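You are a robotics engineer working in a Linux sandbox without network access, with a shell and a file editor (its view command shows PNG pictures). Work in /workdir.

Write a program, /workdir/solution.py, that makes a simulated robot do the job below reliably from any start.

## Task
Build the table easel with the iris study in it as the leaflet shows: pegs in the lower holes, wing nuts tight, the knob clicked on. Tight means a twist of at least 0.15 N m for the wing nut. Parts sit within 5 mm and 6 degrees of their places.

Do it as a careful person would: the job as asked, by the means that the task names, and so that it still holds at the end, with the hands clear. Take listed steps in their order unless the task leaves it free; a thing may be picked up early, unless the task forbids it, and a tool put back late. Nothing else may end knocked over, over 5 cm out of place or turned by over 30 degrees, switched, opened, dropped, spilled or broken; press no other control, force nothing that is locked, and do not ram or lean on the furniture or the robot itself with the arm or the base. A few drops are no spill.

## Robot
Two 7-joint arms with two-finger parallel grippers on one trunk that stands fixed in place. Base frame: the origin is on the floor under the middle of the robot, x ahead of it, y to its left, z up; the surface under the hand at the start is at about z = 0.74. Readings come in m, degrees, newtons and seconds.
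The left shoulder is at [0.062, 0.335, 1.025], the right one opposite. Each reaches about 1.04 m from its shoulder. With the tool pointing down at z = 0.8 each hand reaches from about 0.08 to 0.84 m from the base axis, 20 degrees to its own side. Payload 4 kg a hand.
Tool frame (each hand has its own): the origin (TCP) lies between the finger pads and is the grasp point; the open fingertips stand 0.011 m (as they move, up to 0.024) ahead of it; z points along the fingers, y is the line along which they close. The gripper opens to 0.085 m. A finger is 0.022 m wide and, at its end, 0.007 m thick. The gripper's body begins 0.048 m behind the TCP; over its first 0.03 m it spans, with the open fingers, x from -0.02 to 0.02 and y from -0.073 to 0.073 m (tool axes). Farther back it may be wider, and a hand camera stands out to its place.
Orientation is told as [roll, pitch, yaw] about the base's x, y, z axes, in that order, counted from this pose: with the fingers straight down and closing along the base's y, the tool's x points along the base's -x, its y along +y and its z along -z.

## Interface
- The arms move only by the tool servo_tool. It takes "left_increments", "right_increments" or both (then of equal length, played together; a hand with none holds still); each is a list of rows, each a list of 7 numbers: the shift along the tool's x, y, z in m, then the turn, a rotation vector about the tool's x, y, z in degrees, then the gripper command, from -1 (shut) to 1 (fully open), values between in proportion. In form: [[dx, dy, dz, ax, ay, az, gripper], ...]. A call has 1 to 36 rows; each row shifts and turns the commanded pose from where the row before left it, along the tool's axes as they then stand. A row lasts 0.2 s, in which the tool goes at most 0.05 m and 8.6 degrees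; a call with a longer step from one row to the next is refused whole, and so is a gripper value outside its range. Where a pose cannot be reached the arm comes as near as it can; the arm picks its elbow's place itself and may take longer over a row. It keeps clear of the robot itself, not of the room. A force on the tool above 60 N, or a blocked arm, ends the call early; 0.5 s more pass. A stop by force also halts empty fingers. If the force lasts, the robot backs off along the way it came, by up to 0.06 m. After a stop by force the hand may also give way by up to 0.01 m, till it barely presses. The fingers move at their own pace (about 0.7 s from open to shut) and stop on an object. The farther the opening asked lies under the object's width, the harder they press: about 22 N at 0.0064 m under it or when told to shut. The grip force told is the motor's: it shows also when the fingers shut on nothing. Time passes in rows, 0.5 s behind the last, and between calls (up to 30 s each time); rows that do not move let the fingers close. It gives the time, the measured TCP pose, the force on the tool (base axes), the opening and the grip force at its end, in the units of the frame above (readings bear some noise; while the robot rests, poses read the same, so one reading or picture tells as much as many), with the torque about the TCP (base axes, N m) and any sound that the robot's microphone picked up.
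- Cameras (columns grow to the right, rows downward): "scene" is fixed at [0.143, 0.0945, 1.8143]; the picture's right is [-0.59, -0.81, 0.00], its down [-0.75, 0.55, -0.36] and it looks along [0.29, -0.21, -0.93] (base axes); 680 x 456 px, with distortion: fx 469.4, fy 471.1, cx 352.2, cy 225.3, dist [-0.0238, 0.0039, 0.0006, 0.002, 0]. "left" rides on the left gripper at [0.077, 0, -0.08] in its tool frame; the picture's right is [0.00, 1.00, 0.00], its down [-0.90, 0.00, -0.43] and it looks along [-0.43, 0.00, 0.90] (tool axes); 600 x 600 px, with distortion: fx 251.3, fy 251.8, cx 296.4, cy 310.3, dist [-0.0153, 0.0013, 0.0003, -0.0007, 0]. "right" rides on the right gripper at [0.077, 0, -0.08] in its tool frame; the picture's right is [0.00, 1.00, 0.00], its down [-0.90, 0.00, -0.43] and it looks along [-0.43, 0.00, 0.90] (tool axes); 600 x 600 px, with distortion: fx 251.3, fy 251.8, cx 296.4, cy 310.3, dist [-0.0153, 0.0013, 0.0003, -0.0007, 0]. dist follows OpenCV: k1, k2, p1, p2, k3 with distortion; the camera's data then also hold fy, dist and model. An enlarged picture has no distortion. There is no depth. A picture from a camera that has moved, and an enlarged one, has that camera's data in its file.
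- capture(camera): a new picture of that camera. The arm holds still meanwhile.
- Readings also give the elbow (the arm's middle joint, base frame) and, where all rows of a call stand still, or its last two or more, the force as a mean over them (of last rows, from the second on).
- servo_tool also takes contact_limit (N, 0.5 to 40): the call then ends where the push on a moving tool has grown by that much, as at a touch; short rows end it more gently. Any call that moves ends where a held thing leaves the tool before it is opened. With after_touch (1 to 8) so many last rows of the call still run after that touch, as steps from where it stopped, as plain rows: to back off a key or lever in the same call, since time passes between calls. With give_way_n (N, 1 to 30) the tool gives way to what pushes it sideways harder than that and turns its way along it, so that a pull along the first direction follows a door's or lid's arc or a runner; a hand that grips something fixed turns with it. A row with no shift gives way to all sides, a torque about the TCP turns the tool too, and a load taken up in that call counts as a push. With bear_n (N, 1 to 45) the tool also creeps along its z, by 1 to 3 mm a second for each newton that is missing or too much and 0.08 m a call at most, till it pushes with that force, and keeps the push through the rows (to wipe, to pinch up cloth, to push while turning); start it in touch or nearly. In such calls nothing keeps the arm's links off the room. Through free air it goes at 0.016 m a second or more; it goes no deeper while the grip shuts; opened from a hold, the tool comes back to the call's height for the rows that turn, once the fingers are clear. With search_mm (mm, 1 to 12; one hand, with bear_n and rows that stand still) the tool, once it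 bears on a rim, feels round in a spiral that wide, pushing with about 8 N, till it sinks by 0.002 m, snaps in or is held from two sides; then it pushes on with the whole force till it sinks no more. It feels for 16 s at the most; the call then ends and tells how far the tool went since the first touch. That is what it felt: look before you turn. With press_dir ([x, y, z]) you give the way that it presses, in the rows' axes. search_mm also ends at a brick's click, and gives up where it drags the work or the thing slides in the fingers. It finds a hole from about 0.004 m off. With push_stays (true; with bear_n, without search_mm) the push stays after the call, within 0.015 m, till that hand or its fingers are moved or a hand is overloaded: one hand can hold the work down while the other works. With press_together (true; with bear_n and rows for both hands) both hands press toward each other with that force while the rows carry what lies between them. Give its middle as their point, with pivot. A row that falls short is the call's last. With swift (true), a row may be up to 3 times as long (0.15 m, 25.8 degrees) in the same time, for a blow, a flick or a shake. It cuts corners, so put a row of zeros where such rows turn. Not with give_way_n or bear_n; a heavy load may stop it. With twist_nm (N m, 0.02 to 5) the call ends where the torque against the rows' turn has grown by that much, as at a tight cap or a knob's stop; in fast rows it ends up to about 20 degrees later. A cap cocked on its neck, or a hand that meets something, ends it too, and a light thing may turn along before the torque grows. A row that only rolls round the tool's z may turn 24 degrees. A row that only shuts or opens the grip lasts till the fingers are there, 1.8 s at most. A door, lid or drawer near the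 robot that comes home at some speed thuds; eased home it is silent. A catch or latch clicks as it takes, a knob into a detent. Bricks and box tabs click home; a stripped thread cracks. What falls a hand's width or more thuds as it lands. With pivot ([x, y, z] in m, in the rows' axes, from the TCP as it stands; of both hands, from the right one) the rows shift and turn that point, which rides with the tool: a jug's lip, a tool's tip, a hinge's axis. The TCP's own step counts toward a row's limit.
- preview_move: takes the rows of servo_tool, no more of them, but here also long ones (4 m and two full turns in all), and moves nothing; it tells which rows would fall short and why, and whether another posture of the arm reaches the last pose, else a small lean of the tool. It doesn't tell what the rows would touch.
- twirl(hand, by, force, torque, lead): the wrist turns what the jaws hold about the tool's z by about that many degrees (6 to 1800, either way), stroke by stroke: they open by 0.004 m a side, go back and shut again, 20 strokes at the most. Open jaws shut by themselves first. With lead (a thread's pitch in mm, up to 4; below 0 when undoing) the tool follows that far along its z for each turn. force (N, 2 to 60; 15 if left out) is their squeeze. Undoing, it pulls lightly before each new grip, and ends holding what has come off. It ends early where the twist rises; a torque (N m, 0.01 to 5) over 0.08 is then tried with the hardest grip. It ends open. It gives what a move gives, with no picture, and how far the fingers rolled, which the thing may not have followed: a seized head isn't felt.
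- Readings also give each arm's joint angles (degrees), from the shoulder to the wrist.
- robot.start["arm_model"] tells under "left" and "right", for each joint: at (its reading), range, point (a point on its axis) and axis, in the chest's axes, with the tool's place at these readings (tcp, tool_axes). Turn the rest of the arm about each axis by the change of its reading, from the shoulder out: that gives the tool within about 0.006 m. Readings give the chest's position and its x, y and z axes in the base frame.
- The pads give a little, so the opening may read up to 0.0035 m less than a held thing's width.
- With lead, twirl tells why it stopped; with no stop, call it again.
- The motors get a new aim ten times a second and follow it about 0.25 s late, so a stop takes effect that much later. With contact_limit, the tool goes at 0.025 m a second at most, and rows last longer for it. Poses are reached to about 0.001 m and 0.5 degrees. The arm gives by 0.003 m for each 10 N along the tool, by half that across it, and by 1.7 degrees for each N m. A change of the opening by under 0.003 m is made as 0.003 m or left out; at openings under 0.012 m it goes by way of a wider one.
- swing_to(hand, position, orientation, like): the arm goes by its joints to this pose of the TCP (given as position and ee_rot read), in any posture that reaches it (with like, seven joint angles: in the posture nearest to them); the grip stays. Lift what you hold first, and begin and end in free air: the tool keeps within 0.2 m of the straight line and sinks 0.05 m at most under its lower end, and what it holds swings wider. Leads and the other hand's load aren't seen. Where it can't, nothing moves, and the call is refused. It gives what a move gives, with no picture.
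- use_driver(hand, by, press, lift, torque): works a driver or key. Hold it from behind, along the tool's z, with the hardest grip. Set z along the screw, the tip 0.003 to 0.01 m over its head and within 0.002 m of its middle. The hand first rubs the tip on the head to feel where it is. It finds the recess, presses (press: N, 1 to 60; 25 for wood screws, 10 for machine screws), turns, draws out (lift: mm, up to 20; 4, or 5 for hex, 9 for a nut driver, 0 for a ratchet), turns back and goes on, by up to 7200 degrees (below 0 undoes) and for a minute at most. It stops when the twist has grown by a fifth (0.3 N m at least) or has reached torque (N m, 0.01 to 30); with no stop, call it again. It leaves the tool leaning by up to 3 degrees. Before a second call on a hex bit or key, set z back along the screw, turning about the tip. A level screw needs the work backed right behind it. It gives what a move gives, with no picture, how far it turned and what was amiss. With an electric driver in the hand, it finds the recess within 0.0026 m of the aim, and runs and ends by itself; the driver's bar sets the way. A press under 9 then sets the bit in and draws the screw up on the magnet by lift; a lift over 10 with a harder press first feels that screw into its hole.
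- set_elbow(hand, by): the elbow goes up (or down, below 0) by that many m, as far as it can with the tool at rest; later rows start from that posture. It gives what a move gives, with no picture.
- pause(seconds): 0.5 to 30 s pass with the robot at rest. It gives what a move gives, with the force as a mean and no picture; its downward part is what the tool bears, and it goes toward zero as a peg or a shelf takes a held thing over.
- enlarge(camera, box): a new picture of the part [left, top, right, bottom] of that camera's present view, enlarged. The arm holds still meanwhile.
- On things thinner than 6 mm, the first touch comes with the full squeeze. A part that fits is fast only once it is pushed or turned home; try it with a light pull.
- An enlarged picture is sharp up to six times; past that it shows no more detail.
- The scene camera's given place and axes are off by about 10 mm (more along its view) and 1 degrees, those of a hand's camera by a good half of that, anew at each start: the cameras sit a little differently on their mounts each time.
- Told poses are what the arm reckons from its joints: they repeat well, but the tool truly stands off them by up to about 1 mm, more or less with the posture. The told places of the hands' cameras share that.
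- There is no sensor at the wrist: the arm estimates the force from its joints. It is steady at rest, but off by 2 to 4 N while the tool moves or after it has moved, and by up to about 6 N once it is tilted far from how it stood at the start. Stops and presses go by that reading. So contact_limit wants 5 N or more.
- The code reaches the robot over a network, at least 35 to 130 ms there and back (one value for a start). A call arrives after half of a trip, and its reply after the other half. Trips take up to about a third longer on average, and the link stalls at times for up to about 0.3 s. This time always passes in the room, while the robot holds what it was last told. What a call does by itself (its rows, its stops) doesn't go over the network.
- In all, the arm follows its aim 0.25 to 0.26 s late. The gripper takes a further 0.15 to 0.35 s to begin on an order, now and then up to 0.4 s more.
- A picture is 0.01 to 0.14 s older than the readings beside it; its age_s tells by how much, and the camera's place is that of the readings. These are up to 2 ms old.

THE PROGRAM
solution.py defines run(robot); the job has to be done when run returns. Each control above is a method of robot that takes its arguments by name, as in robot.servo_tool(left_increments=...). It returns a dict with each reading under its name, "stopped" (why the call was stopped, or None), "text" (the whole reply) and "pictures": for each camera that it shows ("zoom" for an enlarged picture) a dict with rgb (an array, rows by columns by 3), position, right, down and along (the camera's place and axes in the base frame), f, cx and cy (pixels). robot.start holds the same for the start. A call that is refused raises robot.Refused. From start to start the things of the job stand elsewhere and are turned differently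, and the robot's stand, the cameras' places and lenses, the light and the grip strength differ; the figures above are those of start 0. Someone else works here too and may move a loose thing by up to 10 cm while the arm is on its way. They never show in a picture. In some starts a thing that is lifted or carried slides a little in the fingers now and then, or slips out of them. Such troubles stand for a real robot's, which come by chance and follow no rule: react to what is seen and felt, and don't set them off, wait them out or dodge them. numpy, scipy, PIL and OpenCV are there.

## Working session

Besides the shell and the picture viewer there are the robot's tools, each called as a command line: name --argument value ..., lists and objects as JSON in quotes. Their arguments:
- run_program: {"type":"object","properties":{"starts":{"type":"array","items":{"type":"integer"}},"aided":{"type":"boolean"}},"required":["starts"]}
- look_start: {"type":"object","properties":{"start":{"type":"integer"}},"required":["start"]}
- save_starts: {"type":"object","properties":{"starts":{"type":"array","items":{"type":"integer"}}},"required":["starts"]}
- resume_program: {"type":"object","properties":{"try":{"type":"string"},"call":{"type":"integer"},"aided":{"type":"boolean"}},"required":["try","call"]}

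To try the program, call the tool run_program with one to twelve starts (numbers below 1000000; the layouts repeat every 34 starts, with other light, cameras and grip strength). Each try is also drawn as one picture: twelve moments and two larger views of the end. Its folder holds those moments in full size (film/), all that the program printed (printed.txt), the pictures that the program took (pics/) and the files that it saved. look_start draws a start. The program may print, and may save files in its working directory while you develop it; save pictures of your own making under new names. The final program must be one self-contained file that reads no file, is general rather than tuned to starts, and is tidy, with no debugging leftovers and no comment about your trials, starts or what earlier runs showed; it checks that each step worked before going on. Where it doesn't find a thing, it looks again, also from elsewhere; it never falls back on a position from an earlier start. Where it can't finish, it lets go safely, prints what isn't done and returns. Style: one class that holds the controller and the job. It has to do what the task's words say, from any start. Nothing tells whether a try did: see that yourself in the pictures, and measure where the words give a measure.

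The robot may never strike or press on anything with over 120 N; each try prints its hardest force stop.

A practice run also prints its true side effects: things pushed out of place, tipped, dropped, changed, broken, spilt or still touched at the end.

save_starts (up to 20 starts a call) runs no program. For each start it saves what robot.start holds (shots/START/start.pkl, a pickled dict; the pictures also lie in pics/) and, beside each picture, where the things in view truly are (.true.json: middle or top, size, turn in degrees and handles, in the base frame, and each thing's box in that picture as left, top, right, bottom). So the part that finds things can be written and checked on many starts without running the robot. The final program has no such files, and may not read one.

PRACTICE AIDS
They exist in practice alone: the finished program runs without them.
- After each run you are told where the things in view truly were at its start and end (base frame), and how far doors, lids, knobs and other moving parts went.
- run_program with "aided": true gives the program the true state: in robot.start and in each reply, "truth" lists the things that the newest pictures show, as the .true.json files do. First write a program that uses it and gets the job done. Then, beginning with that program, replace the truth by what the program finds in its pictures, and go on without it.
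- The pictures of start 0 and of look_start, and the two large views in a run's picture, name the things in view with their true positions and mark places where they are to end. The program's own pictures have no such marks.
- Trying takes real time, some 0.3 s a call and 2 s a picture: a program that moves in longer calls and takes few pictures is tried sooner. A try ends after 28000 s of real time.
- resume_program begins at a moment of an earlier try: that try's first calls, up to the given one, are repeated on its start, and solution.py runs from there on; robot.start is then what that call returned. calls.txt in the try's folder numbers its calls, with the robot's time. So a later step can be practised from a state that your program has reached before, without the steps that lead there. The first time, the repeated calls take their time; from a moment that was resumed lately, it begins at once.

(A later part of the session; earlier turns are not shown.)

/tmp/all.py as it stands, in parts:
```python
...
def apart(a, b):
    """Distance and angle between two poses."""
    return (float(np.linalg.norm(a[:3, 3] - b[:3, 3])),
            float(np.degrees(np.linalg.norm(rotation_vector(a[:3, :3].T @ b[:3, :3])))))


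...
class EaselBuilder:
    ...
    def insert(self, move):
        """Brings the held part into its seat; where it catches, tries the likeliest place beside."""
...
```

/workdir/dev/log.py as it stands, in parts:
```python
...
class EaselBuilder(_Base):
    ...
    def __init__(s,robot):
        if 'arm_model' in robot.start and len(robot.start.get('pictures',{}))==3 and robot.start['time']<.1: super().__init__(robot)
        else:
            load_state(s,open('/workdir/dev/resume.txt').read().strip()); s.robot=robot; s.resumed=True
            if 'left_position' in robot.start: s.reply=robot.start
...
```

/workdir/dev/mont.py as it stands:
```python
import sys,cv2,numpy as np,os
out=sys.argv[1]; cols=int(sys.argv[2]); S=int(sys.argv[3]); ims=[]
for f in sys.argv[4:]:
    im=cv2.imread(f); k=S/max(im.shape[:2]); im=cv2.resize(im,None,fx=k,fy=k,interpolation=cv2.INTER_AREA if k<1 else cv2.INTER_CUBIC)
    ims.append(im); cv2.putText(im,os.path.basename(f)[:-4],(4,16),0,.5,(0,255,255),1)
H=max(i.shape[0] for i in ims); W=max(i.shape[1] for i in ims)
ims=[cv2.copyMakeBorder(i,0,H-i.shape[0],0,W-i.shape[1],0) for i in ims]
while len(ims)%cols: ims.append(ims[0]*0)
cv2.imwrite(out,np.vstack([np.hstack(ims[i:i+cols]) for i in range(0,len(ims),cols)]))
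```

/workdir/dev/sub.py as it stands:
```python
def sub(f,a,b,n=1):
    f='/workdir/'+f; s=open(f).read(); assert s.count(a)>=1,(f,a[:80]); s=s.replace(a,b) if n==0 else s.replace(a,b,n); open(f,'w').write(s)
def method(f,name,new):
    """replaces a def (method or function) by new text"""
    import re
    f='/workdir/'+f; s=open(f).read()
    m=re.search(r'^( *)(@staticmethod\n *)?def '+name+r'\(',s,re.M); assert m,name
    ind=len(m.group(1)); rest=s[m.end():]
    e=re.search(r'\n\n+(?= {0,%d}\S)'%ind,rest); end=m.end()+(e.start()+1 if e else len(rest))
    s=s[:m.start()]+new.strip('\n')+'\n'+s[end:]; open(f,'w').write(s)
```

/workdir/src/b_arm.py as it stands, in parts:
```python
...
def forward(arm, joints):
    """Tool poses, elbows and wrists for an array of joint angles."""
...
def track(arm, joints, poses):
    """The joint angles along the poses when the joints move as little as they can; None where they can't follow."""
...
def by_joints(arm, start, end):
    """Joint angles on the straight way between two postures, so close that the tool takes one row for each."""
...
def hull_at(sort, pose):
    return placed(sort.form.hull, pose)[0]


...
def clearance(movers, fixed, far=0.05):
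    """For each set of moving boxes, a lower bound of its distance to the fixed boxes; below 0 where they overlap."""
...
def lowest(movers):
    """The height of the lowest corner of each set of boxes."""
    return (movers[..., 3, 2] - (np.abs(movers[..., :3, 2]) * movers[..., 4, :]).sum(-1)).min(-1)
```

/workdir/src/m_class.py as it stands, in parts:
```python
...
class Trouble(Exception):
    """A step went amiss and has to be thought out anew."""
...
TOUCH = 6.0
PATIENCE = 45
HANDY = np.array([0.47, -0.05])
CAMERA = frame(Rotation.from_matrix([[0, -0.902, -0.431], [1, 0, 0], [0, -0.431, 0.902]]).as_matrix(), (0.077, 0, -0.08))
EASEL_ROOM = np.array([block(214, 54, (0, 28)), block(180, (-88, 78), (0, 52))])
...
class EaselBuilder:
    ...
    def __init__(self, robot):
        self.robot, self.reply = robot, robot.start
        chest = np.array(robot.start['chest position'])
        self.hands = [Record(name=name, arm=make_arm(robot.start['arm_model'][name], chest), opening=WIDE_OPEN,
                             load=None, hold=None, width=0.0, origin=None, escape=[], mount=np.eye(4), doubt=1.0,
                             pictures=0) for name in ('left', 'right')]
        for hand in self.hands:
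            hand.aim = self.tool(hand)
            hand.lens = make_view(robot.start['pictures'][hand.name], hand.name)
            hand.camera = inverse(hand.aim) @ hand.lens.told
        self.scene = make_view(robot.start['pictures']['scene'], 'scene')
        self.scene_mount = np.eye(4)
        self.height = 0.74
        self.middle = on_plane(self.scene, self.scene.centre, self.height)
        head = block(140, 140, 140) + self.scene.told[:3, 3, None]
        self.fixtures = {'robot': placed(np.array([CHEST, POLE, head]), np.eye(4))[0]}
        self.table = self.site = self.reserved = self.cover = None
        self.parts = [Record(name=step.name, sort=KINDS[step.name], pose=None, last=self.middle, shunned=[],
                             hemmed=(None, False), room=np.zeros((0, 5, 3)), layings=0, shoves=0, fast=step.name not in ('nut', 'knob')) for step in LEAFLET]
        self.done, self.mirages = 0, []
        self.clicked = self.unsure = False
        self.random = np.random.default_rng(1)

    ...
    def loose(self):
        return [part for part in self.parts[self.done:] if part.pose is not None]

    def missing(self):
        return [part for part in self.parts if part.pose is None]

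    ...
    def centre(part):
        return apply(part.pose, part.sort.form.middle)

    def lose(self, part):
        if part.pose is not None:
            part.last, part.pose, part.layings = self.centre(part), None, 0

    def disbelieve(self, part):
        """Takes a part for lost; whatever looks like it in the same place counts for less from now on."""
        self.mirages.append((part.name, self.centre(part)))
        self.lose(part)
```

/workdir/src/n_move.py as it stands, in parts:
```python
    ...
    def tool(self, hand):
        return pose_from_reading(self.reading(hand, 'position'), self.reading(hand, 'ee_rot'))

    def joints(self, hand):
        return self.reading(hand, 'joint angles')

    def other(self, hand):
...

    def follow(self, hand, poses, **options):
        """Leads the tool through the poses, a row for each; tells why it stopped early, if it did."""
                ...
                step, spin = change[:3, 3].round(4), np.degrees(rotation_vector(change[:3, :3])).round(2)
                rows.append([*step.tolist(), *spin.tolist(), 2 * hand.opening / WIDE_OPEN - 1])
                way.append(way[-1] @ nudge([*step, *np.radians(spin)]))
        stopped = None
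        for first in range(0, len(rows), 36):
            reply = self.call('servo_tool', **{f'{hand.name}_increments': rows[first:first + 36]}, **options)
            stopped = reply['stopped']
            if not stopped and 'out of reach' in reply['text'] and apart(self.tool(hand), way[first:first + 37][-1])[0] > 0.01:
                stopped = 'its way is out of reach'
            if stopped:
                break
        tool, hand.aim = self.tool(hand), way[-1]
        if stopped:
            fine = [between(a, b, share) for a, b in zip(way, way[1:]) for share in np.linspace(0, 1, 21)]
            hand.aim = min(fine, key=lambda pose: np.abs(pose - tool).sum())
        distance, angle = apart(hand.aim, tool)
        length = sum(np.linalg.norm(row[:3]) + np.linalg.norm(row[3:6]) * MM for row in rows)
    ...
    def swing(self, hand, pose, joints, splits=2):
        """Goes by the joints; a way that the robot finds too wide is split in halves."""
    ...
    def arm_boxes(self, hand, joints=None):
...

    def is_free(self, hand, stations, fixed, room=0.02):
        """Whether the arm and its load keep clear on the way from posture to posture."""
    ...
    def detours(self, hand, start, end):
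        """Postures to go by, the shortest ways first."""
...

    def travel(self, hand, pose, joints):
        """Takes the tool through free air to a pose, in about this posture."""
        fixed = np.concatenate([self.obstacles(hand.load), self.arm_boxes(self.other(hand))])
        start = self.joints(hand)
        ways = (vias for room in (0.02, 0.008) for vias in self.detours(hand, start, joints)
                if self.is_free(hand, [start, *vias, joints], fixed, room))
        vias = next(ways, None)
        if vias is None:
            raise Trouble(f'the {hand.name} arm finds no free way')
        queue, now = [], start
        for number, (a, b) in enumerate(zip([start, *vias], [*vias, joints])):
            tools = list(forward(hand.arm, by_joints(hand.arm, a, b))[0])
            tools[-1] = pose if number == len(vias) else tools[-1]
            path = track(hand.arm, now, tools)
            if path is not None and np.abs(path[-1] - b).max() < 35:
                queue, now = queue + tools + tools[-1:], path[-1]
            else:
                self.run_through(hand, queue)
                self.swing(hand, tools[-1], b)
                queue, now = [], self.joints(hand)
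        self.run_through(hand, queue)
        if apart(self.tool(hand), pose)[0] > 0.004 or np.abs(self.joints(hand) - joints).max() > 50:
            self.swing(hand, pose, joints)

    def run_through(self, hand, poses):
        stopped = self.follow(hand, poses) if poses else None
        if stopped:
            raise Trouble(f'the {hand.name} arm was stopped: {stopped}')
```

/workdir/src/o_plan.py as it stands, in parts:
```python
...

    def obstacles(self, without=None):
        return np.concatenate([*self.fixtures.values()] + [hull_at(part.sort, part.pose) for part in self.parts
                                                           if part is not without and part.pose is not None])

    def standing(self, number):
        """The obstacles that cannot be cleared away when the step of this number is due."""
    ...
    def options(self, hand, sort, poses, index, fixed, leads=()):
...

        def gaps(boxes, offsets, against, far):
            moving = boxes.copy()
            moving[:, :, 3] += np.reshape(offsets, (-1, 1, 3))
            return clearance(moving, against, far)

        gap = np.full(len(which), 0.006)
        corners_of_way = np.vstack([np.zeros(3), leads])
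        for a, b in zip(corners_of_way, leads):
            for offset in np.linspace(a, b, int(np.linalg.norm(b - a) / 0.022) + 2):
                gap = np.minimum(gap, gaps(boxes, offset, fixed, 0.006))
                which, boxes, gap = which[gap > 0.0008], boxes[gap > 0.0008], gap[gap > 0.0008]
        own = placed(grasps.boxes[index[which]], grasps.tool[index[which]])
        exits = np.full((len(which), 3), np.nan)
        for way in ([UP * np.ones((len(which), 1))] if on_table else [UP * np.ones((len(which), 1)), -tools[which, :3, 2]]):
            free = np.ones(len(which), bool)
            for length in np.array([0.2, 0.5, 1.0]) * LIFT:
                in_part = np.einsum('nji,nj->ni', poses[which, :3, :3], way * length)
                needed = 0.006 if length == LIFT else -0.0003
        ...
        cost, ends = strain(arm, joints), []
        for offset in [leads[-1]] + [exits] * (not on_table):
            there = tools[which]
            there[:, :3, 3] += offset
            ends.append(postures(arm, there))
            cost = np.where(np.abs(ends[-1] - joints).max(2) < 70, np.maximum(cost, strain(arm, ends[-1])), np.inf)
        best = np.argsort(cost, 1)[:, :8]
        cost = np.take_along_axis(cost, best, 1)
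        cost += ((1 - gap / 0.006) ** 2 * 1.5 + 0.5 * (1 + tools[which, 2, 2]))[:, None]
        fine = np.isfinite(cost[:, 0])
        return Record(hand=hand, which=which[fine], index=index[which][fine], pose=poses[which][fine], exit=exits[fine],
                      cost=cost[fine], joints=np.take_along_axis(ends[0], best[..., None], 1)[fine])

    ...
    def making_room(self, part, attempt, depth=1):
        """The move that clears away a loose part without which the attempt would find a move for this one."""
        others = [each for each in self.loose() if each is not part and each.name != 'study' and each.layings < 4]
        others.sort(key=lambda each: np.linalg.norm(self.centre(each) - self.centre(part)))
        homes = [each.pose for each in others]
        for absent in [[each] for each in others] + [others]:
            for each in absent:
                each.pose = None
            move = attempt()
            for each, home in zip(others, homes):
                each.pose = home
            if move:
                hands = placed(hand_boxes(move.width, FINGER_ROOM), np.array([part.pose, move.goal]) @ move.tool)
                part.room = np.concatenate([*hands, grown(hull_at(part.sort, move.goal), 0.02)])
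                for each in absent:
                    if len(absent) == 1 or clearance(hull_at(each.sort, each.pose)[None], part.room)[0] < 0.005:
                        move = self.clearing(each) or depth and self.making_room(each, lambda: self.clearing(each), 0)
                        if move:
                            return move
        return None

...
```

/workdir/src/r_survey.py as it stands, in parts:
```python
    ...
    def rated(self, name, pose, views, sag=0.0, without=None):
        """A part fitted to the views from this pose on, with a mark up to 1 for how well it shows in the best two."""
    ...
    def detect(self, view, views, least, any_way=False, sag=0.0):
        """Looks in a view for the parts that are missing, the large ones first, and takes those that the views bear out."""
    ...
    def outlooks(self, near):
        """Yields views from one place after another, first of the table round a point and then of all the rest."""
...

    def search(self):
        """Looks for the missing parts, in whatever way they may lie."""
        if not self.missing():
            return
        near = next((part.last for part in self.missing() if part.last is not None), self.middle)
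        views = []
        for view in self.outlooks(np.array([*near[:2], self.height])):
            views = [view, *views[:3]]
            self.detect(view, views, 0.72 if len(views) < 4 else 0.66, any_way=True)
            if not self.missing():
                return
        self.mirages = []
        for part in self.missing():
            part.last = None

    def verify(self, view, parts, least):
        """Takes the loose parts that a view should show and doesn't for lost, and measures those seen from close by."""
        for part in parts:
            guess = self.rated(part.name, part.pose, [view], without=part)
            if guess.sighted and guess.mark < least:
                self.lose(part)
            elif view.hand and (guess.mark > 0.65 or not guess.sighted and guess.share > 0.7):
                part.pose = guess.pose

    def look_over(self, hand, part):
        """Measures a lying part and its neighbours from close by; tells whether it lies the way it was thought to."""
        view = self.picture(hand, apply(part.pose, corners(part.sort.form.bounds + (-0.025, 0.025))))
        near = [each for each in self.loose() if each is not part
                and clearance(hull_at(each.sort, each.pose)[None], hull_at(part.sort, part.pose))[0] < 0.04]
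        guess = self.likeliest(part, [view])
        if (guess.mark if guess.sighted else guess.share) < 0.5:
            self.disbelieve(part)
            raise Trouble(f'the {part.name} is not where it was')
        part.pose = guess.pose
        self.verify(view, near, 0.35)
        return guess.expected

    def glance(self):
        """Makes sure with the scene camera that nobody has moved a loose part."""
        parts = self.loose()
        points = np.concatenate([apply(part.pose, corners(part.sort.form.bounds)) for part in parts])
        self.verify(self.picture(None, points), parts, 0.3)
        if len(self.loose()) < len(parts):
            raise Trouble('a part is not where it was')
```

```bash
cd /workdir && grep -n "PLAN 8\|PLAN 9" runs/044_start3/printed.txt | head; awk '/PLAN 8 ledge .* seat/{f=1} /PLAN 9/{f=0} f' runs/044_start3/printed.txt | grep -v "verify\|look " | cut -c1-210 | head -90
```

```text
166:[409 #265] PLAN 8 ledge right stage 6.58 w 41 (0.888,-0.172,0.776) tilt 30 dir 18 camup 0.5 | (0.785,-0.028,0.776) tilt 30 dir -30 camup 0.5 cpu 0.96
173:[440 #282] PLAN 8 ledge right seat 2.47 w 58 (0.716,-0.177,0.764) tilt 30 dir 60 camup -0.5 | (0.545,-0.058,0.841) tilt 30 dir 120 camup -0.5 cpu 0.12
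271:[525 #354] PLAN 9 rail right seat 1.01 w 28 (0.691,-0.294,0.766) tilt 0 dir -76 camup 0.0 | (0.501,0.037,0.956) tilt 0 dir -119 camup 0.0 cpu 0.83
[440 #282] PLAN 8 ledge right seat 2.47 w 58 (0.716,-0.177,0.764) tilt 30 dir 60 camup -0.5 | (0.545,-0.058,0.841) tilt 30 dir 120 camup -0.5 cpu 0.12
[456 #291]   hold True 331 0.93 slid [-1.11 -0.81 -0.28] [0.03 0.   0.35] true [ 0.35  0.2  -0.57]
[456 #291]   easel 460 0.93 [-0.99 -0.46  0.32  2.04]
[458 #293]   meas approach off [  0.89  -1.87 142.3 ] [-0.29  0.09 -0.06] part [384.     0.93] mates [26.    0.96] [98.   0.9] F [-0.7 -0.5 -0.7]
[458 #293]   insight [  0.     0.    18.59 147.37]
[461 #296]   meas peek off [-139.8    -1.45  162.67] [-0.22  0.11  0.12] part [147.     0.95] mates [57.    0.89] [0. 0.] F [-0.4  0.  -2.2]
[464 #299]   meas insert off [  0.35  -0.97 141.99] [-0.28  0.08  0.11] part [385.     0.92] mates [24.    0.92] [101.     0.82] F [-0.9  1.1 -0.7]
[468 #302]   drive ledge offset [0. 0.] is [ 0.38 -0.21] aim-tool [-0.37  0.1 ] true [-0.36 -0.73]
[471 #303]     TRUE ledge peg [ 71.  -11.3  70.8   6.7  86. ]
[471 #303]     call servo_tool ['push', 'push'] F [-1.   0.   0.3] stopped in row 12 (right hand): the force on the tool changed by as mu [] []
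[472 #304]     TRUE ledge peg [ 71.  -11.3  68.8   6.7  86. ]
[472 #304]     call servo_tool ['push', 'push'] F [-1.1 -1.  -1. ] stopped in row 3 (right hand): the force on the tool changed by as muc [] []
[473 #305]     TRUE ledge peg [ 71.  -11.3  71.8   7.7  86. ]
[473 #305]     call servo_tool ['push', 'push'] F [ 0.5  0.1 -1.7] stopped in row 3 (right hand): the force on the tool changed by as muc [] []
[473 #305]   push drive left 98.0 F [ 0.5  0.1 -1.7]
[474 #306]     TRUE ledge peg [ 71.  -11.3  76.8   7.7  86. ]
[474 #307]   meas drive off [  0.78  -0.81 100.59] [ 0.29 -0.01  0.33] part [388.     0.23] mates [22.    0.36] [99.    0.71] F [ 1.9 -1.7 -2. ]
[474 #307]   caught [0.28 0.64] 95.99
[476 #309]     TRUE ledge peg [ 71.3 -12.2  81.1   6.8  86. ]
[476 #309]   drive ledge offset [-0.2 -0.1] is [-0.02 -0.48] aim-tool [-0.18  0.23] true [-1.02 -1.41]
[478 #310]     TRUE ledge peg [ 70.8 -13.   69.1   5.8  86. ]
[478 #310]     call servo_tool ['push', 'push'] F [ 0.1 -1.2 -0.2] stopped in row 5 (right hand): the force on the tool changed by as muc [] []
[479 #311]     call servo_tool ['push', 'push'] F [-0.9 -1.5 -0.4] stopped in row 3 (right hand): the force on the tool changed by as muc [] []
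[479 #311]   push drive left 93.24 F [-0.9 -1.5 -0.4]
[480 #312]     TRUE ledge peg [ 70.8 -13.   74.1   6.8  85. ]
[480 #313]   meas drive off [ 0.44 -0.74 96.08] [-0.11  0.16  0.45] part [342.     0.33] mates [31.    0.26] [121.     0.67] F [ 0.3 -1.  -1.7]
[480 #313]   caught [-0.04  0.48] 91.24
[483 #315]     TRUE ledge peg [ 70.  -13.6  77.4   5.9  85. ]
[483 #315]   drive ledge offset [ 0.4 -0.3] is [ 0.71 -0.14] aim-tool [-0.31 -0.09] true [-0.77  0.46]
[484 #316]     TRUE ledge peg [ 70.1 -13.6  69.4   5.9  85. ]
[484 #316]     call servo_tool ['push', 'push'] F [-0.8 -1.   1. ] stopped in row 4 (right hand): the force on the tool changed by as muc [] []
[485 #317]     call servo_tool ['push', 'push'] F [ 1.2 -1.6 -1. ] stopped in row 3 (right hand): the force on the tool changed by as muc [] []
[485 #317]   push drive left 91.91 F [ 1.2 -1.6 -1. ]
[486 #318]     TRUE ledge peg [ 70.1 -13.6  75.4   5.9  85. ]
[486 #319]   meas drive off [ 1.15 -0.24 95.81] [ 0.09  0.36 -0.02] part [338.     0.33] mates [30.    0.23] [120.     0.66] F [-1.2 -0.9 -1.7]
[486 #319]   caught [0.53 0.34] 89.91
[488 #321]     TRUE ledge peg [ 70.1 -13.5  77.4   5.9  85. ]
[488 #321]   drive ledge offset [-0.7 -0.1] is [-0.94 -0.24] aim-tool [0.06 0.08] true [-1.74 -0.65]
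[490 #322]     TRUE ledge peg [ 70.1 -13.5  69.4   5.9  85. ]
[490 #322]     call servo_tool ['push', 'push'] F [ 0.1 -1.5 -2. ] stopped in row 4 (right hand): the force on the tool changed by as muc [] []
[491 #323]     call servo_tool ['push', 'push'] F [ 0.5 -0.7  0.2] stopped in row 3 (right hand): the force on the tool changed by as muc [] []
[491 #323]   push drive left 90.61 F [ 0.5 -0.7  0.2]
[492 #324]     TRUE ledge peg [ 70.1 -13.5  74.4   5.9  85. ]
[492 #325]   meas drive off [-0.04 -0.84 93.34] [ 0.08 -0.02  0.39] part [317.     0.38] mates [27.    0.19] [123.     0.56] F [-0.8 -0.5 -1.3]
[492 #325]   caught [-1.04  0.76] 88.61
[494 #327]     TRUE ledge peg [ 70.1 -14.1  76.5   5.1  85. ]
[494 #327]   drive ledge offset [-0.5 -0.3] is [-0.87 -1.01] aim-tool [0.12 0.52] true [-0.71 -0.39]
[496 #328]     TRUE ledge peg [ 70.1 -14.1  74.5   5.1  85. ]
[496 #328]     call servo_tool ['push', 'push'] F [-0.4 -0.3 -1.5] stopped in row 3 (right hand): the force on the tool changed by as muc [] []
[497 #329]     TRUE ledge peg [ 70.1 -14.1  69.5   5.1  85. ]
[497 #329]     call servo_tool ['push', 'push'] F [-0.2 -0.6  1.5] stopped in row 4 (right hand): the force on the tool changed by as muc [] []
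[498 #330]     call servo_tool ['push', 'push'] F [ 0.4 -0.1  0.7] stopped in row 3 (right hand): the force on the tool changed by as muc [] []
[498 #330]   push drive left 89.82 F [ 0.4 -0.1  0.7]
[499 #331]     TRUE ledge peg [ 70.1 -14.1  74.5   5.1  85. ]
[499 #332]   meas drive off [-1.39 -1.11 91.82] [-0.07 -0.18  0.26] part [295.     0.37] mates [27.    0.26] [122.     0.34] F [-0.4  0.5 -3.2]
[499 #332]   caught [-0.39 -0.01] 87.82
[501 #334]     TRUE ledge peg [ 70.8 -13.9  76.2   5.3  85. ]
[501 #334]   drive ledge offset [ 0.9  -0.29] is [0.84 0.02] aim-tool [-0.03 -0.18] true [2.15 0.59]
[503 #335]     TRUE ledge peg [ 70.8 -13.9  70.2   5.3  84. ]
[503 #335]     call servo_tool ['push', 'push'] F [-0.9 -0.7 -1.2] stopped in row 3 (right hand): the force on the tool changed by as muc [] []
[504 #336]     TRUE ledge peg [ 70.8 -13.9  69.2   5.3  85. ]
[504 #336]     call servo_tool ['push', 'push'] F [-0.5 -1.  -0.8] stopped in row 4 (right hand): the force on the tool changed by as muc [] []
[505 #337]     call servo_tool ['push', 'push'] F [ 0.5 -0.7  1.2] stopped in row 3 (right hand): the force on the tool changed by as muc [] []
[505 #337]   push drive left 81.41 F [ 0.5 -0.7  1.2]
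[506 #338]     TRUE ledge peg [-69.2 -11.2  72.    2.3  86. ]
[506 #338]     TRUE ledge peg [ 70.8 -13.9  73.2   6.3  84. ]
[506 #339]   meas drive off [ 0.06 -0.62 83.77] [-0.07 -0.03  0.6 ] part [295.     0.41] mates [13.    0.23] [107.     0.62] F [-0.8 -0.1 -2.3]
[506 #339]   caught [1.38 0.54] 79.4
[508 #340]     TRUE ledge peg [-69.8 -10.8  74.8   1.4  86. ]
[508 #340]     TRUE ledge peg [ 70.2 -13.4  76.9   5.4  84. ]
[508 #340]     OFF ['advance', 'seat', 'insert', 'run_through'] 4.34 0.31 F [ 2.3 -0.2  2.8] [ 13.7  43.1  -0.4  72.4 -29.5  75.1 -64.7] time: 507.5
[508 #341]     TRUE ledge peg [-70.7 -10.3  73.8   1.4  86. ]
[508 #341]     TRUE ledge peg [ 70.2 -13.4  75.9   5.4  84. ]
[508 #341]   drive ledge offset [-1.2  -0.11] is [-0.66  0.57] aim-tool [-0.58 -0.65] true [0.59 0.53]
[510 #342]     TRUE ledge peg [-69.8 -10.8  68.8   1.4  86. ]
[510 #342]     call servo_tool ['push', 'push'] F [ 2.3 -1.1  0.2] stopped in row 3 (right hand): the force on the tool changed by as muc [] []
[511 #343]     call servo_tool ['push', 'push'] F [ 0.6 -1.1 -0.4] stopped in row 2 (right hand): the force on the tool changed by as muc [] []
[511 #343]   push drive left 82.82 F [ 0.6 -1.1 -0.4]
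[512 #344]     TRUE ledge peg [-70.3 -11.7  71.8   2.4  86. ]
[512 #344]     TRUE ledge peg [ 69.2 -15.2  79.9   5.4  84. ]
[512 #345]   meas drive off [-1.81 -2.11 84.69] [-0.28  0.25 -0.13] part [269.     0.36] mates [14.    0.21] [110.     0.04] F [ 0.2 -0.5 -3.7]
[512 #345]   caught [-0.5  -0.78] 80.81
[513 #346]     TRUE ledge peg [-69.2 -10.7  68.3   1.3  86. ]
[513 #346]     TRUE ledge peg [ 71.2 -14.9  81.4   5.3  84. ]
[514 #347]   drive ledge offset [ 0.81 -0.49] is [ 0.81 -0.35] aim-tool [ 0.   -0.04] true [2.04 1.2 ]
[518 #348]     TRUE ledge peg [ 69.7 -17.5  78.4   6.3  84. ]
[518 #348]     call servo_tool ['push', 'push'] F [ 2.4  1.  -0.3] stopped in row 18 (right hand): the force on the tool changed by as mu [] []
[520 #349]     TRUE ledge peg [ 70.2 -16.6  73.4   5.3  84. ]
[520 #349]     call servo_tool ['push', 'push'] F [ 0.8  0.  -1.8] stopped in row 3 (right hand): the force on the tool changed by as muc [] []
[521 #350]     TRUE ledge peg [ 70.2 -16.6  69.4   6.3  83. ]
```

```bash
cd /workdir && awk '/PLAN 8 ledge .* seat/{f=1} /PLAN 9/{f=0} f' runs/044_start3/printed.txt | grep -v "verify\|look " | cut -c1-170 | tail -9; python3 dev/mont.py /tmp/m.jpg 3 500 runs/044_start3/f0299_meas_ledge.jpg runs/044_start3/f0307_meas_ledge.jpg runs/044_start3/f0339_meas_ledge.jpg
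```

```text
[520 #349]     TRUE ledge peg [ 70.2 -16.6  73.4   5.3  84. ]
[520 #349]     call servo_tool ['push', 'push'] F [ 0.8  0.  -1.8] stopped in row 3 (right hand): the force on the tool changed by as muc [] []
[521 #350]     TRUE ledge peg [ 70.2 -16.6  69.4   6.3  83. ]
[521 #350]     TRUE picture ledge [  0.9 -12.8  88.4  -0.7   3. ]
[521 #350]   push drive left 1.64 F [2.  1.2 1.6]
[521 #351]   meas drive off [ 0.09  0.92 -0.19] [0.18 0.49 0.65] part [138.     0.59] mates [0. 0.] [62.   0.9] F [2.  1.2 1.6]
[523 #352]     TRUE ledge peg [ 69.9 -14.4  68.4   4.9  84. ]
[523 #352]     TRUE picture ledge [  0.3 -10.   83.5  -0.1   2. ]
[525 #354]   seated True ledge [210.     0.92] [-0.45 -0.13 -0.79] [-0.74  0.5  -0.47] true [ 0.71 -0.4  -0.42]
```

View /tmp/m.jpg

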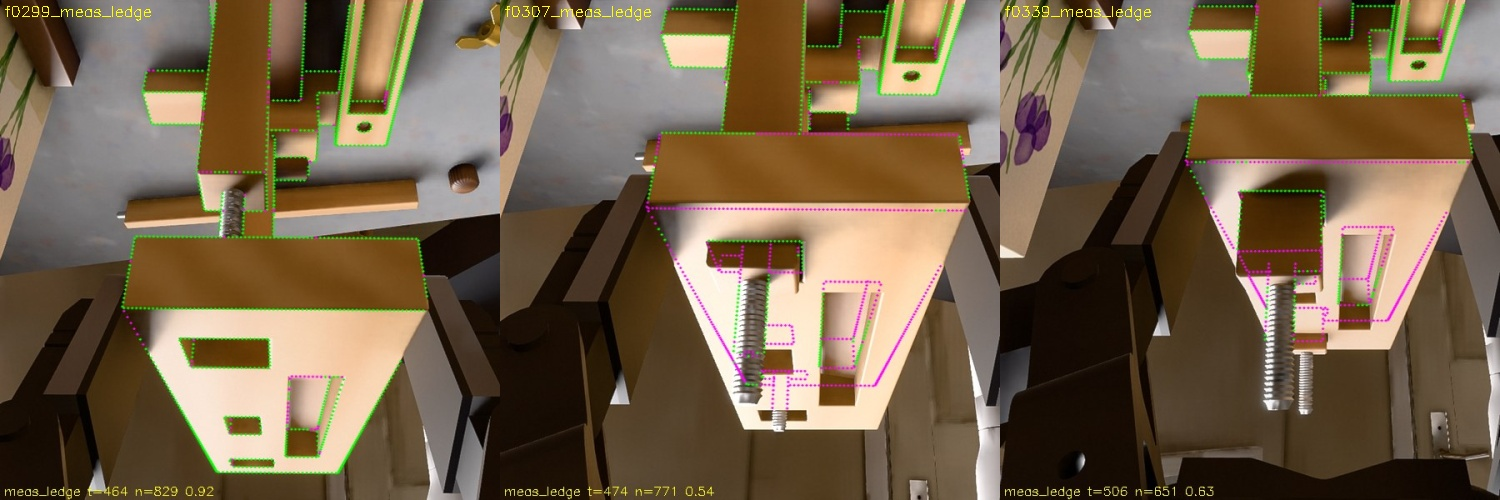

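```bash
cd /workdir && grep -h "END cpu" runs/04[0-4]_*/printed.txt; for d in runs/044_*; do ls $d/pics/*.png | wc -l; wc -l < $d/calls.txt; done; sed -n '/def viewpoint/,$p' src/q_calib.py; ps aux --sort=-%mem | head -5 | cut -c1-200; nproc; free -m; du -sh runs; df -h /workdir | tail -1
```

```text
[480 #279] END cpu 54.91
[744 #471] END cpu 55.29
[1354 #761] END cpu 193.28 wall 1717.75 MB 618
[1022 #616] END cpu 107.71 wall 1336.81 MB 577
[1890 #1202] END cpu 188.2 wall 3304.45 MB 598
[1143 #684] END cpu 104.33 wall 1422.34 MB 593
[1321 #653] END cpu 353.8 wall 1828.64 MB 659
[6142 #4904] END cpu 477.9 wall 10228.53 MB 596
[2570 #1910] END cpu 223.41 wall 4213.43 MB 597
[1815 #1268] END cpu 394.57 wall 2893.95 MB 592
[934 #398] END cpu 204.52 wall 1338.67 MB 320
[1226 #439] END cpu 325.61 wall 1692.61 MB 307
[1110 #416] END cpu 312.02 wall 1554.51 MB 305
[1196 #416] END cpu 302.63 wall 1641.42 MB 301
[1634 #1010] END cpu 182.73 wall 2215.94 MB 629
[2516 #1287] END cpu 367.58 wall 3739.86 MB 578
[1787 #913] END cpu 447.17 wall 2726.23 MB 598
[2580 #1347] END cpu 524.26 wall 4004.43 MB 597
519
1010
453
1287
376
913
511
1347
    def viewpoint(self, hands, point, distance, unlike=(), slants=(0, 20, 40)):
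        """A hand, and a free pose and posture for it, that shows a point well from that far; None if there is none.

        The tool is turned by 80 degrees at least from the poses in unlike.
        """
        best = Record(cost=np.inf)
        for hand in hands:
            sight = hand.camera[:3, :3] @ unit((0, -0.3, 1))
            tools, costs = [], []
            for slant, yaw in itertools.product(slants, range(0, 360, 30)):
                for side in range(0, 360, 45) if slant else (0,):
                    tool = turn((np.cos(np.radians(side)), np.sin(np.radians(side)), 0), slant) @ turn('z', yaw)
                    tool = tool @ frame(FINGERS_DOWN)
                    tool[:3, 3] = point - tool[:3, :3] @ (hand.camera[:3, 3] + sight * distance)
                    if all(apart(tool, pose)[1] >= 80 for pose in unlike):
                        tools.append(tool)
                        costs.append(slant / 25)
            if not tools:
                continue
            tools = np.array(tools)
            joints = postures(hand.arm, tools)
            cost = strain(hand.arm, joints) + np.abs(np.nan_to_num(joints) - self.joints(hand)).max(2) / 120
            boxes = placed(hand_boxes(WIDE_OPEN), tools)
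            free = (clearance(boxes, self.obstacles(hand.load)) > 0.03) & (lowest(boxes) > self.height + 0.03)
            cost += np.where(free, costs, np.inf)[:, None]
            i, k = np.unravel_index(cost.argmin(), cost.shape)
            if cost[i, k] < best.cost:
                best = Record(cost=cost[i, k], hand=hand, pose=tools[i], joints=joints[i, k])
        return best if np.isfinite(best.cost) else None

    def look_around(self, hands, point, distance, slants=((0, 20, 40),)):
        """Views of a point from above, one for each set of slants, each from another side."""
        views, poses = [], []
        for choice in slants:
            spot = self.viewpoint(hands, point, distance, poses, choice)
            if spot is None:
                continue
            poses.append(spot.pose)
            try:
                self.bring(spot.hand, spot.pose, spot.joints)
            except Trouble as trouble:
                print(f'A look is left out: {trouble}.')
                continue
            if spot.hand.opening < 0.06:
                self.set_jaws(spot.hand, WIDE_OPEN)
            camera = spot.pose @ spot.hand.camera
            views.append(self.picture(spot.hand, apply(camera, [(-0.7, -1.0, 1), (0.7, 0.4, 1)]), 0))
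        return views

    def displacement(self, view, parts):
        """How far from their places, all alike, the parts appear in a view."""
        offsets = plane_grid(np.zeros(3), 0.075, 0.0025).reshape(-1, 3)
        stuffs = {tone: foreground(view, tone, (), self.height) for tone in {part.sort.tone for part in parts}}
        scores = -np.linalg.norm(offsets, axis=1)
        for part in parts:
            outline = outline_of(part.sort, part.pose)
            seen = apply(inverse(view.pose), outline.points + offsets[:, None, None])
            scores += np.nan_to_num(contrasts(look_up(view, stuffs[part.sort.tone], seen))) @ outline.weights
        return offsets[scores > scores.max() - 0.03 * len(parts)].mean(0)

    def calibrate(self, views, rough):
        """Fits together how the cameras sit on their mounts and where the loose parts lie."""
        parts = [part for part in self.loose() if not part.sort.small]
        cameras = [hand for hand in (None, *self.hands) if any(view.hand is hand for view in views)]
        spreads = [s for hand in cameras for s in np.array([6, 6, 12, 10, 10, 10]) * (MM if hand else 2 * MM)]
        spreads += [s for view in views for s in ([0.0003] * 3 + [0.0006] * 3 if view.hand else [1e-6] * 6)]
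        spreads += [0.02, 0.02, 0.03] + [0.003, 0.003, 0.05] * len(parts)
        middles = [self.centre(part) for part in parts]
        mounts, poses = {}, {}

        def arrange(numbers):
            sixes, threes = np.split(numbers, [6 * (len(cameras) + len(views))])
            sixes, threes = sixes.reshape(-1, 6), threes.reshape(-1, 3)
            common = about(np.mean(middles, 0), nudge((*threes[0, :2], 0, 0, 0, threes[0, 2])))
            for part, middle, (x, y, yaw) in zip(parts, middles, threes[1:]):
                poses[id(part)] = common @ about(middle, nudge((x, y, 0, 0, 0, yaw))) @ part.pose
            for hand, six in zip(cameras, sixes):
                mounts[id(hand)] = (hand.mount if hand else self.scene_mount) @ nudge(six)
            eyes = [view.told @ nudge(six) @ mounts[id(view.hand)] for view, six in zip(views, sixes[len(cameras):])]
            return [(part, views[i], eyes[i], part.sort.form, poses[id(part)]) for i, part in pairs]

        def others(part, _):
            return [(each.sort.form.solids, poses[id(each)], -0.0004) for each in parts
                    if each is not part and np.linalg.norm(each.pose[:3, 3] - part.pose[:3, 3]) < 0.25]

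        pairs = [(i, part) for i, view in enumerate(views) for part in parts
                 if len(edge_samples(view, part.sort.form, part.pose).uv) > 12]
        start = np.zeros(len(spreads))
        for i, view in enumerate(views if rough else (), len(cameras)):
            start[6 * i:6 * i + 3] = -self.displacement(view, parts) @ view.told[:3, :3]
        result = fit(arrange, spreads, [10, 8, 6, 4, 3, 2][0 if rough else 3:], others, start)
        arrange(result.numbers)
        for part in parts:
            part.pose = poses[id(part)]
        for hand in filter(None, cameras):
            hand.mount = mounts[id(hand)]
        self.scene_mount = mounts.get(id(None), self.scene_mount)
        for view in views:
            view.pose, view.maps = view.told @ mounts[id(view.hand)], {}
        return result
USER       PID %CPU %MEM    VSZ   RSS TTY      STAT START   TIME COMMAND
root         1  0.3  0.3  67080 14772 ?        S<Ll 09:21   2:28 /process_api --firecracker-init --addr 0.0.0.0:2024 --max-ws-buffer-size 32768 --block-local-connections --log-vsock-port 5002 --contro
agent      444  0.0  0.1   6156  5180 ?        Ss   09:21   0:00 bash /dev/fd/3
agent     9669  0.0  0.1   7112  4216 ?        R    19:59   0:00 ps aux --sort=-%mem
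2
               total        used        free      shared  buff/cache   available
Mem:            3984         361        3631          13         230        3623
Swap:              0           0           0
25G	runs
/dev/vda        252G   26G   56G  32% /
```

```bash
cd /workdir && cp -r src /tmp/src_044 && cat > /tmp/ed1.py <<'EOF'
import sys; sys.path.insert(0,'/workdir/dev')
from sub import *
# A travel
method('src/n_move.py','travel','''
    def travel(self, hand, pose, joints):
        """Takes the tool through free air to a pose, in about this posture; where the arm strays, plans anew from there."""
        fixed = np.concatenate([self.obstacles(hand.load), self.arm_boxes(self.other(hand))])
        for attempt in range(4):
            start = self.joints(hand)
            ways = (vias for room in (0.02, 0.008) for vias in self.detours(hand, start, joints)
                    if self.is_free(hand, [start, *vias, joints], fixed, room))
            vias = next(ways, None)
            if vias is None:
                break
            queue, now = [], start
            for number, (a, b) in enumerate(zip([start, *vias], [*vias, joints])):
                tools = list(forward(hand.arm, by_joints(hand.arm, a, b))[0])
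                tools[-1] = pose if number == len(vias) else tools[-1]
                path = None if attempt else track(hand.arm, now, tools)
                if path is not None and np.abs(path[-1] - b).max() < 35 and path[:, 5].min() * path[:, 5].max() > 0:
                    queue, now = queue + tools + tools[-1:], path[-1]
                    continue
                if not self.run_through(hand, queue, OUT_OF_REACH) or not self.is_free(hand, [self.joints(hand), b], fixed, 0.008):
                    queue = []
                    break
                self.swing(hand, tools[-1], b)
                queue, now = [], self.joints(hand)
            self.run_through(hand, queue, OUT_OF_REACH)
            distance, angle = apart(self.tool(hand), pose)
            if distance < 0.005 and angle < 3 and (attempt > 1 or np.abs(self.joints(hand) - joints).max() < 50):
                return
        raise Trouble(f'the {hand.name} arm finds no free way')
''')
method('src/n_move.py','run_through','''
    def run_through(self, hand, poses, excuse=None):
        """Leads the tool through the poses; any stop but the one excused is a trouble. Tells whether it got through."""
        stopped = self.follow(hand, poses) if poses else None
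        if stopped and stopped != excuse:
            raise Trouble(f'the {hand.name} arm was stopped: {stopped}')
        return not stopped
''')
sub('src/n_move.py',"stopped = 'its way is out of reach'","stopped = OUT_OF_REACH")
sub('src/m_class.py',"PATIENCE = 45\n","PATIENCE = 45\nOUT_OF_REACH = 'its way is out of reach'\n")
# B
sub('src/o_plan.py',"""            return clearance(moving, against, far)
""","""            return np.minimum(clearance(moving[:, :4], against, far), clearance(moving[:, 4:], against, far * wary) / wary)
""")
sub('src/o_plan.py',"def gaps(boxes, offsets, against, far):","def gaps(boxes, offsets, against, far, wary=1):")
sub('src/o_plan.py',"gaps(boxes, offset, fixed, 0.006))","gaps(boxes, offset, fixed, 0.006, 2))")
sub('src/o_plan.py',"(1 - gap / 0.006) ** 2 * 1.5","(1 - gap / 0.006) ** 2 * 2")
# C ghosts
method('src/o_plan.py','obstacles','''
    def obstacles(self, without=None):
        parts = [hull_at(part.sort, part.pose) for part in self.parts if part is not without and part.pose is not None]
        return np.concatenate([*self.fixtures.values(), *self.ghosts, *parts])
''')
sub('src/m_class.py',"self.done, self.mirages = 0, []","self.done, self.mirages, self.ghosts = 0, [], []")
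sub('src/m_class.py',"self.clicked = self.unsure = False","self.clicked, self.unsure = False, None")
method('src/m_class.py','lose','''
    def lose(self, part):
        """Takes a part for missing; till the next search is over, the arms keep out of where it stood on the table."""
        if part.pose is not None:
            hull = hull_at(part.sort, part.pose)
            self.ghosts += [hull] * bool(lowest(hull[None])[0] < self.height + 0.01)
            part.last, part.pose, part.layings = self.centre(part), None, 0
''')
method('src/r_survey.py','search','''
    def search(self):
        """Looks for the missing parts, in whatever way they may lie."""
        near = next((part.last for part in self.missing() if part.last is not None), self.middle)
        views = []
        for view in self.outlooks(np.array([*near[:2], self.height])) if self.missing() else ():
            views = [view, *views[:3]]
            self.detect(view, views, 0.72 if len(views) < 4 else 0.66, any_way=True)
            if not self.missing():
                break
        for part in self.missing():
            part.last, self.mirages = None, []
        self.ghosts = []
''')
method('src/r_survey.py','verify','''
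    def verify(self, view, parts, least):
        """Makes sure that a view shows the loose parts that it should, and measures those seen from close by."""
        for part in parts:
            guess = self.rated(part.name, part.pose, [view], without=part)
            if guess.sighted and guess.mark < least:
                self.lose(part)
            elif view.hand and (guess.mark > 0.65 or not guess.sighted and guess.share > 0.7):
                part.pose = guess.pose
        gone = next((part for part in parts if part.pose is None), None)
        if gone:
            raise Trouble(f'the {gone.name} is not where it was')
''')
sub('src/r_survey.py',"""        if len(self.loose()) < len(parts):
            raise Trouble('a part is not where it was')
""","")
sub('src/r_survey.py',"for each in self.loose() if each is not part\n","for each in self.loose() if each is not part and each.name != 'study'\n")
EOF
python3 /tmp/ed1.py; sed -n '/^def clearance/,$p' src/b_arm.py; grep -h "meas " runs/04[24]_*/printed.txt | head -0; python3 - <<'EOF'
import re,glob,collections,numpy as np
S=collections.defaultdict(list)
for f in glob.glob('/workdir/runs/04[1-4]_*/printed.txt'):
    cur=None
    for l in open(f):
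        m=re.search(r'PLAN \d+ (\w+)',l)
        if m: cur=m.group(1)
        m=re.search(r'meas (\w+) off .* part \[\s*([\d.]+)\s+([\d.]+)\s*\]',l)
        if m: S[cur,m.group(1)].append((float(m.group(2)),float(m.group(3))))
for k in sorted(S):
    a=np.array(S[k]); print(k,len(a),'count',np.percentile(a[:,0],[0,50]),'share',np.percentile(a[:,1],[0,10,50]).round(2))
EOF
```

```text
def clearance(movers, fixed, far=0.05):
    """For each set of moving boxes, a lower bound of its distance to the fixed boxes; below 0 where they overlap."""
    least = np.full(len(movers), far)
    if not len(fixed) or not len(movers):
        return least
    radius = np.linalg.norm(movers[..., 4, :], axis=-1)
    local = (movers[..., 3, :].reshape(-1, 3) @ fixed[:, :3].reshape(-1, 3).T).reshape(radius.shape + (-1, 3))
    outside = np.maximum(np.abs(local - np.einsum('nij,nj->ni', fixed[:, :3], fixed[:, 3])) - fixed[:, 4], 0)
    k, m, n = np.nonzero((outside ** 2).sum(-1) < (radius[..., None] + far) ** 2)
    a, b = movers[k, m], fixed[n]
    axes = np.concatenate([a[:, :3], b[:, :3], np.cross(a[:, :3, None], b[:, None, :3]).reshape(-1, 9, 3)], 1)
    length = np.linalg.norm(axes, axis=2)
    gap = np.abs(axes @ (a[:, 3] - b[:, 3])[..., None])
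    for box in (a, b):
        gap = gap - np.abs(axes @ box[:, :3].swapaxes(1, 2)) @ box[:, 4, :, None]
    np.minimum.at(least, k, np.where(length > 1e-3, gap[..., 0] / np.maximum(length, 1e-3), -1).max(1, initial=-1))
    return least


def lowest(movers):
    """The height of the lowest corner of each set of boxes."""
    return (movers[..., 3, 2] - (np.abs(movers[..., :3, 2]) * movers[..., 4, :]).sum(-1)).min(-1)
('clamp', 'approach') 2 count [328.  333.5] share [0.81 0.82 0.85]
('clamp', 'drive') 2 count [155. 162.] share [0.9 0.9 0.9]
('clamp', 'insert') 2 count [338. 340.] share [0.77 0.78 0.84]
('clamp', 'peek') 2 count [127.  144.5] share [0.92 0.92 0.92]
('foot', 'approach') 35 count [163. 275.] share [0.82 0.86 0.9 ]
('foot', 'drive') 190 count [138. 268.] share [0.3  0.34 0.9 ]
('foot', 'insert') 35 count [162. 274.] share [0.82 0.89 0.91]
('foot', 'peek') 3 count [163. 164.] share [0.9  0.91 0.94]
('knob', 'approach') 5 count [58. 62.] share [0.67 0.7  0.81]
('knob', 'drive') 36 count [53. 57.] share [0.66 0.71 0.76]
('knob', 'insert') 5 count [59. 61.] share [0.72 0.73 0.84]
('ledge', 'approach') 10 count [344.  382.5] share [0.9  0.92 0.94]
('ledge', 'drive') 17 count [105. 180.] share [0.23 0.33 0.78]
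('ledge', 'insert') 10 count [338. 384.] share [0.88 0.89 0.93]
('ledge', 'peek') 10 count [136.  184.5] share [0.92 0.93 0.95]
('mast', 'approach') 4 count [ 58. 136.] share [0.46 0.55 0.8 ]
('mast', 'drive') 15 count [ 33. 186.] share [0.46 0.47 0.48]
('mast', 'insert') 4 count [ 57.  136.5] share [0.47 0.59 0.86]
('mast', 'peek') 5 count [ 95. 119.] share [0.41 0.46 0.67]
('nut', 'approach') 15 count [87. 93.] share [0.47 0.59 0.73]
('nut', 'drive') 31 count [78. 90.] share [0.47 0.55 0.67]
('nut', 'insert') 15 count [88. 93.] share [0.52 0.6  0.71]
('nut', 'peek') 12 count [38. 50.] share [0.5  0.59 0.72]
('peg', 'approach') 32 count [55. 64.] share [0.61 0.66 0.75]
('peg', 'drive') 318 count [16. 60.] share [0.54 0.66 0.75]
('peg', 'insert') 32 count [54. 64.] share [0.64 0.66 0.76]
('peg', 'peek') 10 count [37. 44.] share [0.74 0.76 0.78]
('rail', 'approach') 10 count [162.  219.5] share [0.85 0.89 0.92]
('rail', 'drive') 10 count [142. 174.] share [0.89 0.9  0.92]
('rail', 'insert') 10 count [158. 215.] share [0.88 0.89 0.9 ]
('rail', 'peek') 12 count [100.  213.5] share [0.86 0.87 0.92]
('study', 'approach') 2 count [148. 148.] share [0.85 0.86 0.88]
('study', 'drive') 3 count [147. 148.] share [0.91 0.91 0.92]
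('study', 'insert') 2 count [144. 146.] share [0.99 0.99 1.  ]
('study', 'peek') 4 count [ 0.  32.5] share [0.   0.   0.34]
('trough', 'approach') 10 count [306. 396.] share [0.88 0.89 0.94]
('trough', 'drive') 10 count [271. 350.] share [0.84 0.86 0.92]
('trough', 'insert') 10 count [297. 397.] share [0.87 0.88 0.94]
('trough', 'peek') 10 count [213.  404.5] share [0.85 0.87 0.9 ]
('upright', 'approach') 24 count [57. 90.] share [0.83 0.87 0.96]
('upright', 'drive') 36 count [ 64.  111.5] share [0.69 0.8  0.89]
('upright', 'insert') 24 count [59. 90.] share [0.83 0.87 0.97]
```

```bash
cd /workdir && for d in runs/04[1-4]_*; do n=$(ls $d | grep -c meas_mast); [ $n -gt 0 ] && echo $d $n $(grep -h "PLAN 12" $d/printed.txt | tail -1 | cut -c1-160); done; python3 - <<'EOF'
import re,glob,collections,numpy as np
for f in sorted(glob.glob('/workdir/runs/04[1-4]_*/printed.txt')):
    cur=None; S=collections.defaultdict(list)
    for l in open(f):
        m=re.search(r'PLAN \d+ (\w+)',l)
        if m: cur=m.group(1)
        m=re.search(r'#(\d+)\].*meas (\w+) off .* part \[\s*([\d.]+)\s+([\d.]+)\s*\]',l)
        if m and float(m.group(4))<.55 and cur in('foot','mast'): S[cur].append(int(m.group(1)))
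    if S: print(f,{k:(len(v),v[:3]) for k,v in S.items()})
EOF
```

```text
runs/041_start6 18 [1335 #778] PLAN 12 mast left seat 2.85 w 10 (0.527,0.153,0.767) tilt 45 dir -138 camup 0.7 | (0.609,-0.062,0.974) tilt 45 dir -48 camup -0.7 cpu 0.65
runs/042_start4 4 [2381 #1789] PLAN 12 mast left seat 2.35 w 10 (0.504,0.248,0.769) tilt 30 dir -138 camup -0.5 | (0.600,0.021,0.970) tilt 60 dir -63 camup 0.9 cpu 1.08
runs/044_start8 6 [1514 #823] PLAN 12 mast left seat 2.05 w 10 (0.579,0.274,0.769) tilt 30 dir -134 camup -0.5 | (0.561,0.077,0.969) tilt 60 dir 37 camup 0.9 cpu 0.63
/workdir/runs/041_start6/printed.txt {'mast': (14, [693, 696, 698])}
/workdir/runs/042_start4/printed.txt {'foot': (45, [153, 159, 165])}
```

```bash
cd /workdir && ls runs/041_start6 | grep "_mast" | head -5; python3 dev/mont.py /tmp/m.jpg 3 460 runs/041_start6/f0696_meas_mast.jpg $(ls runs/042_start4/f0153_meas_foot.jpg runs/042_start4/f0165_meas_foot.jpg); grep -h "#69[0-9]\]" runs/041_start6/printed.txt | cut -c1-200 | head -6;  grep -h "#15[0-4]\]" runs/042_start4/printed.txt | cut -c1-200 | head
```

```text
f0684_look_mast.jpg
f0691_hold_mast.jpg
f0693_meas_mast.jpg
f0696_meas_mast.jpg
f0698_meas_mast.jpg
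[1233 #691]   hold True 155 0.5 slid [4.97 0.1  5.81] [-0.02  5.52  0.17] true [-5.41  6.03 -0.51]
[1233 #691]   easel 70 0.61 [-0.39  0.77  0.07  9.78]
[1235 #693]   meas approach off [ -2.05  -0.28 200.32] [-0.08  0.45  0.03] part [186.     0.46] mates [44.    0.75] F [-1.5 -1.   1.3]
[1235 #693]   insight [0. 0.]
[1238 #696]   meas peek off [-70.05  60.22 219.94] [-0.09  0.1  -0.07] part [115.     0.54] mates [288.     0.94] F [ 0.2 -0.2 -0.6]
[1241 #698]   meas peek off [-69.43  61.09 219.24] [ 0.19 -0.03 -0.  ] part [95.    0.41] mates [287.     0.93] F [ 0.  -1.5  1.7]
[232 #150]     call servo_tool ['push', 'push'] F [-1.3  0.6  2. ] stopped in row 5 (left hand): the force on the tool changed by as much [] []
[233 #151]     call servo_tool ['push', 'push'] F [-0.9  0.5  2.2] stopped in row 2 (left hand): the force on the tool changed by as much [] []
[233 #151]   push drive left 14.01 F [-0.9  0.5  2.2]
[234 #153]   meas drive off [ 0.12  1.06 17.38] [0.57 0.05 0.21] part [272.     0.32] mates [167.     0.96] F [0.1 1.  0.5]
```

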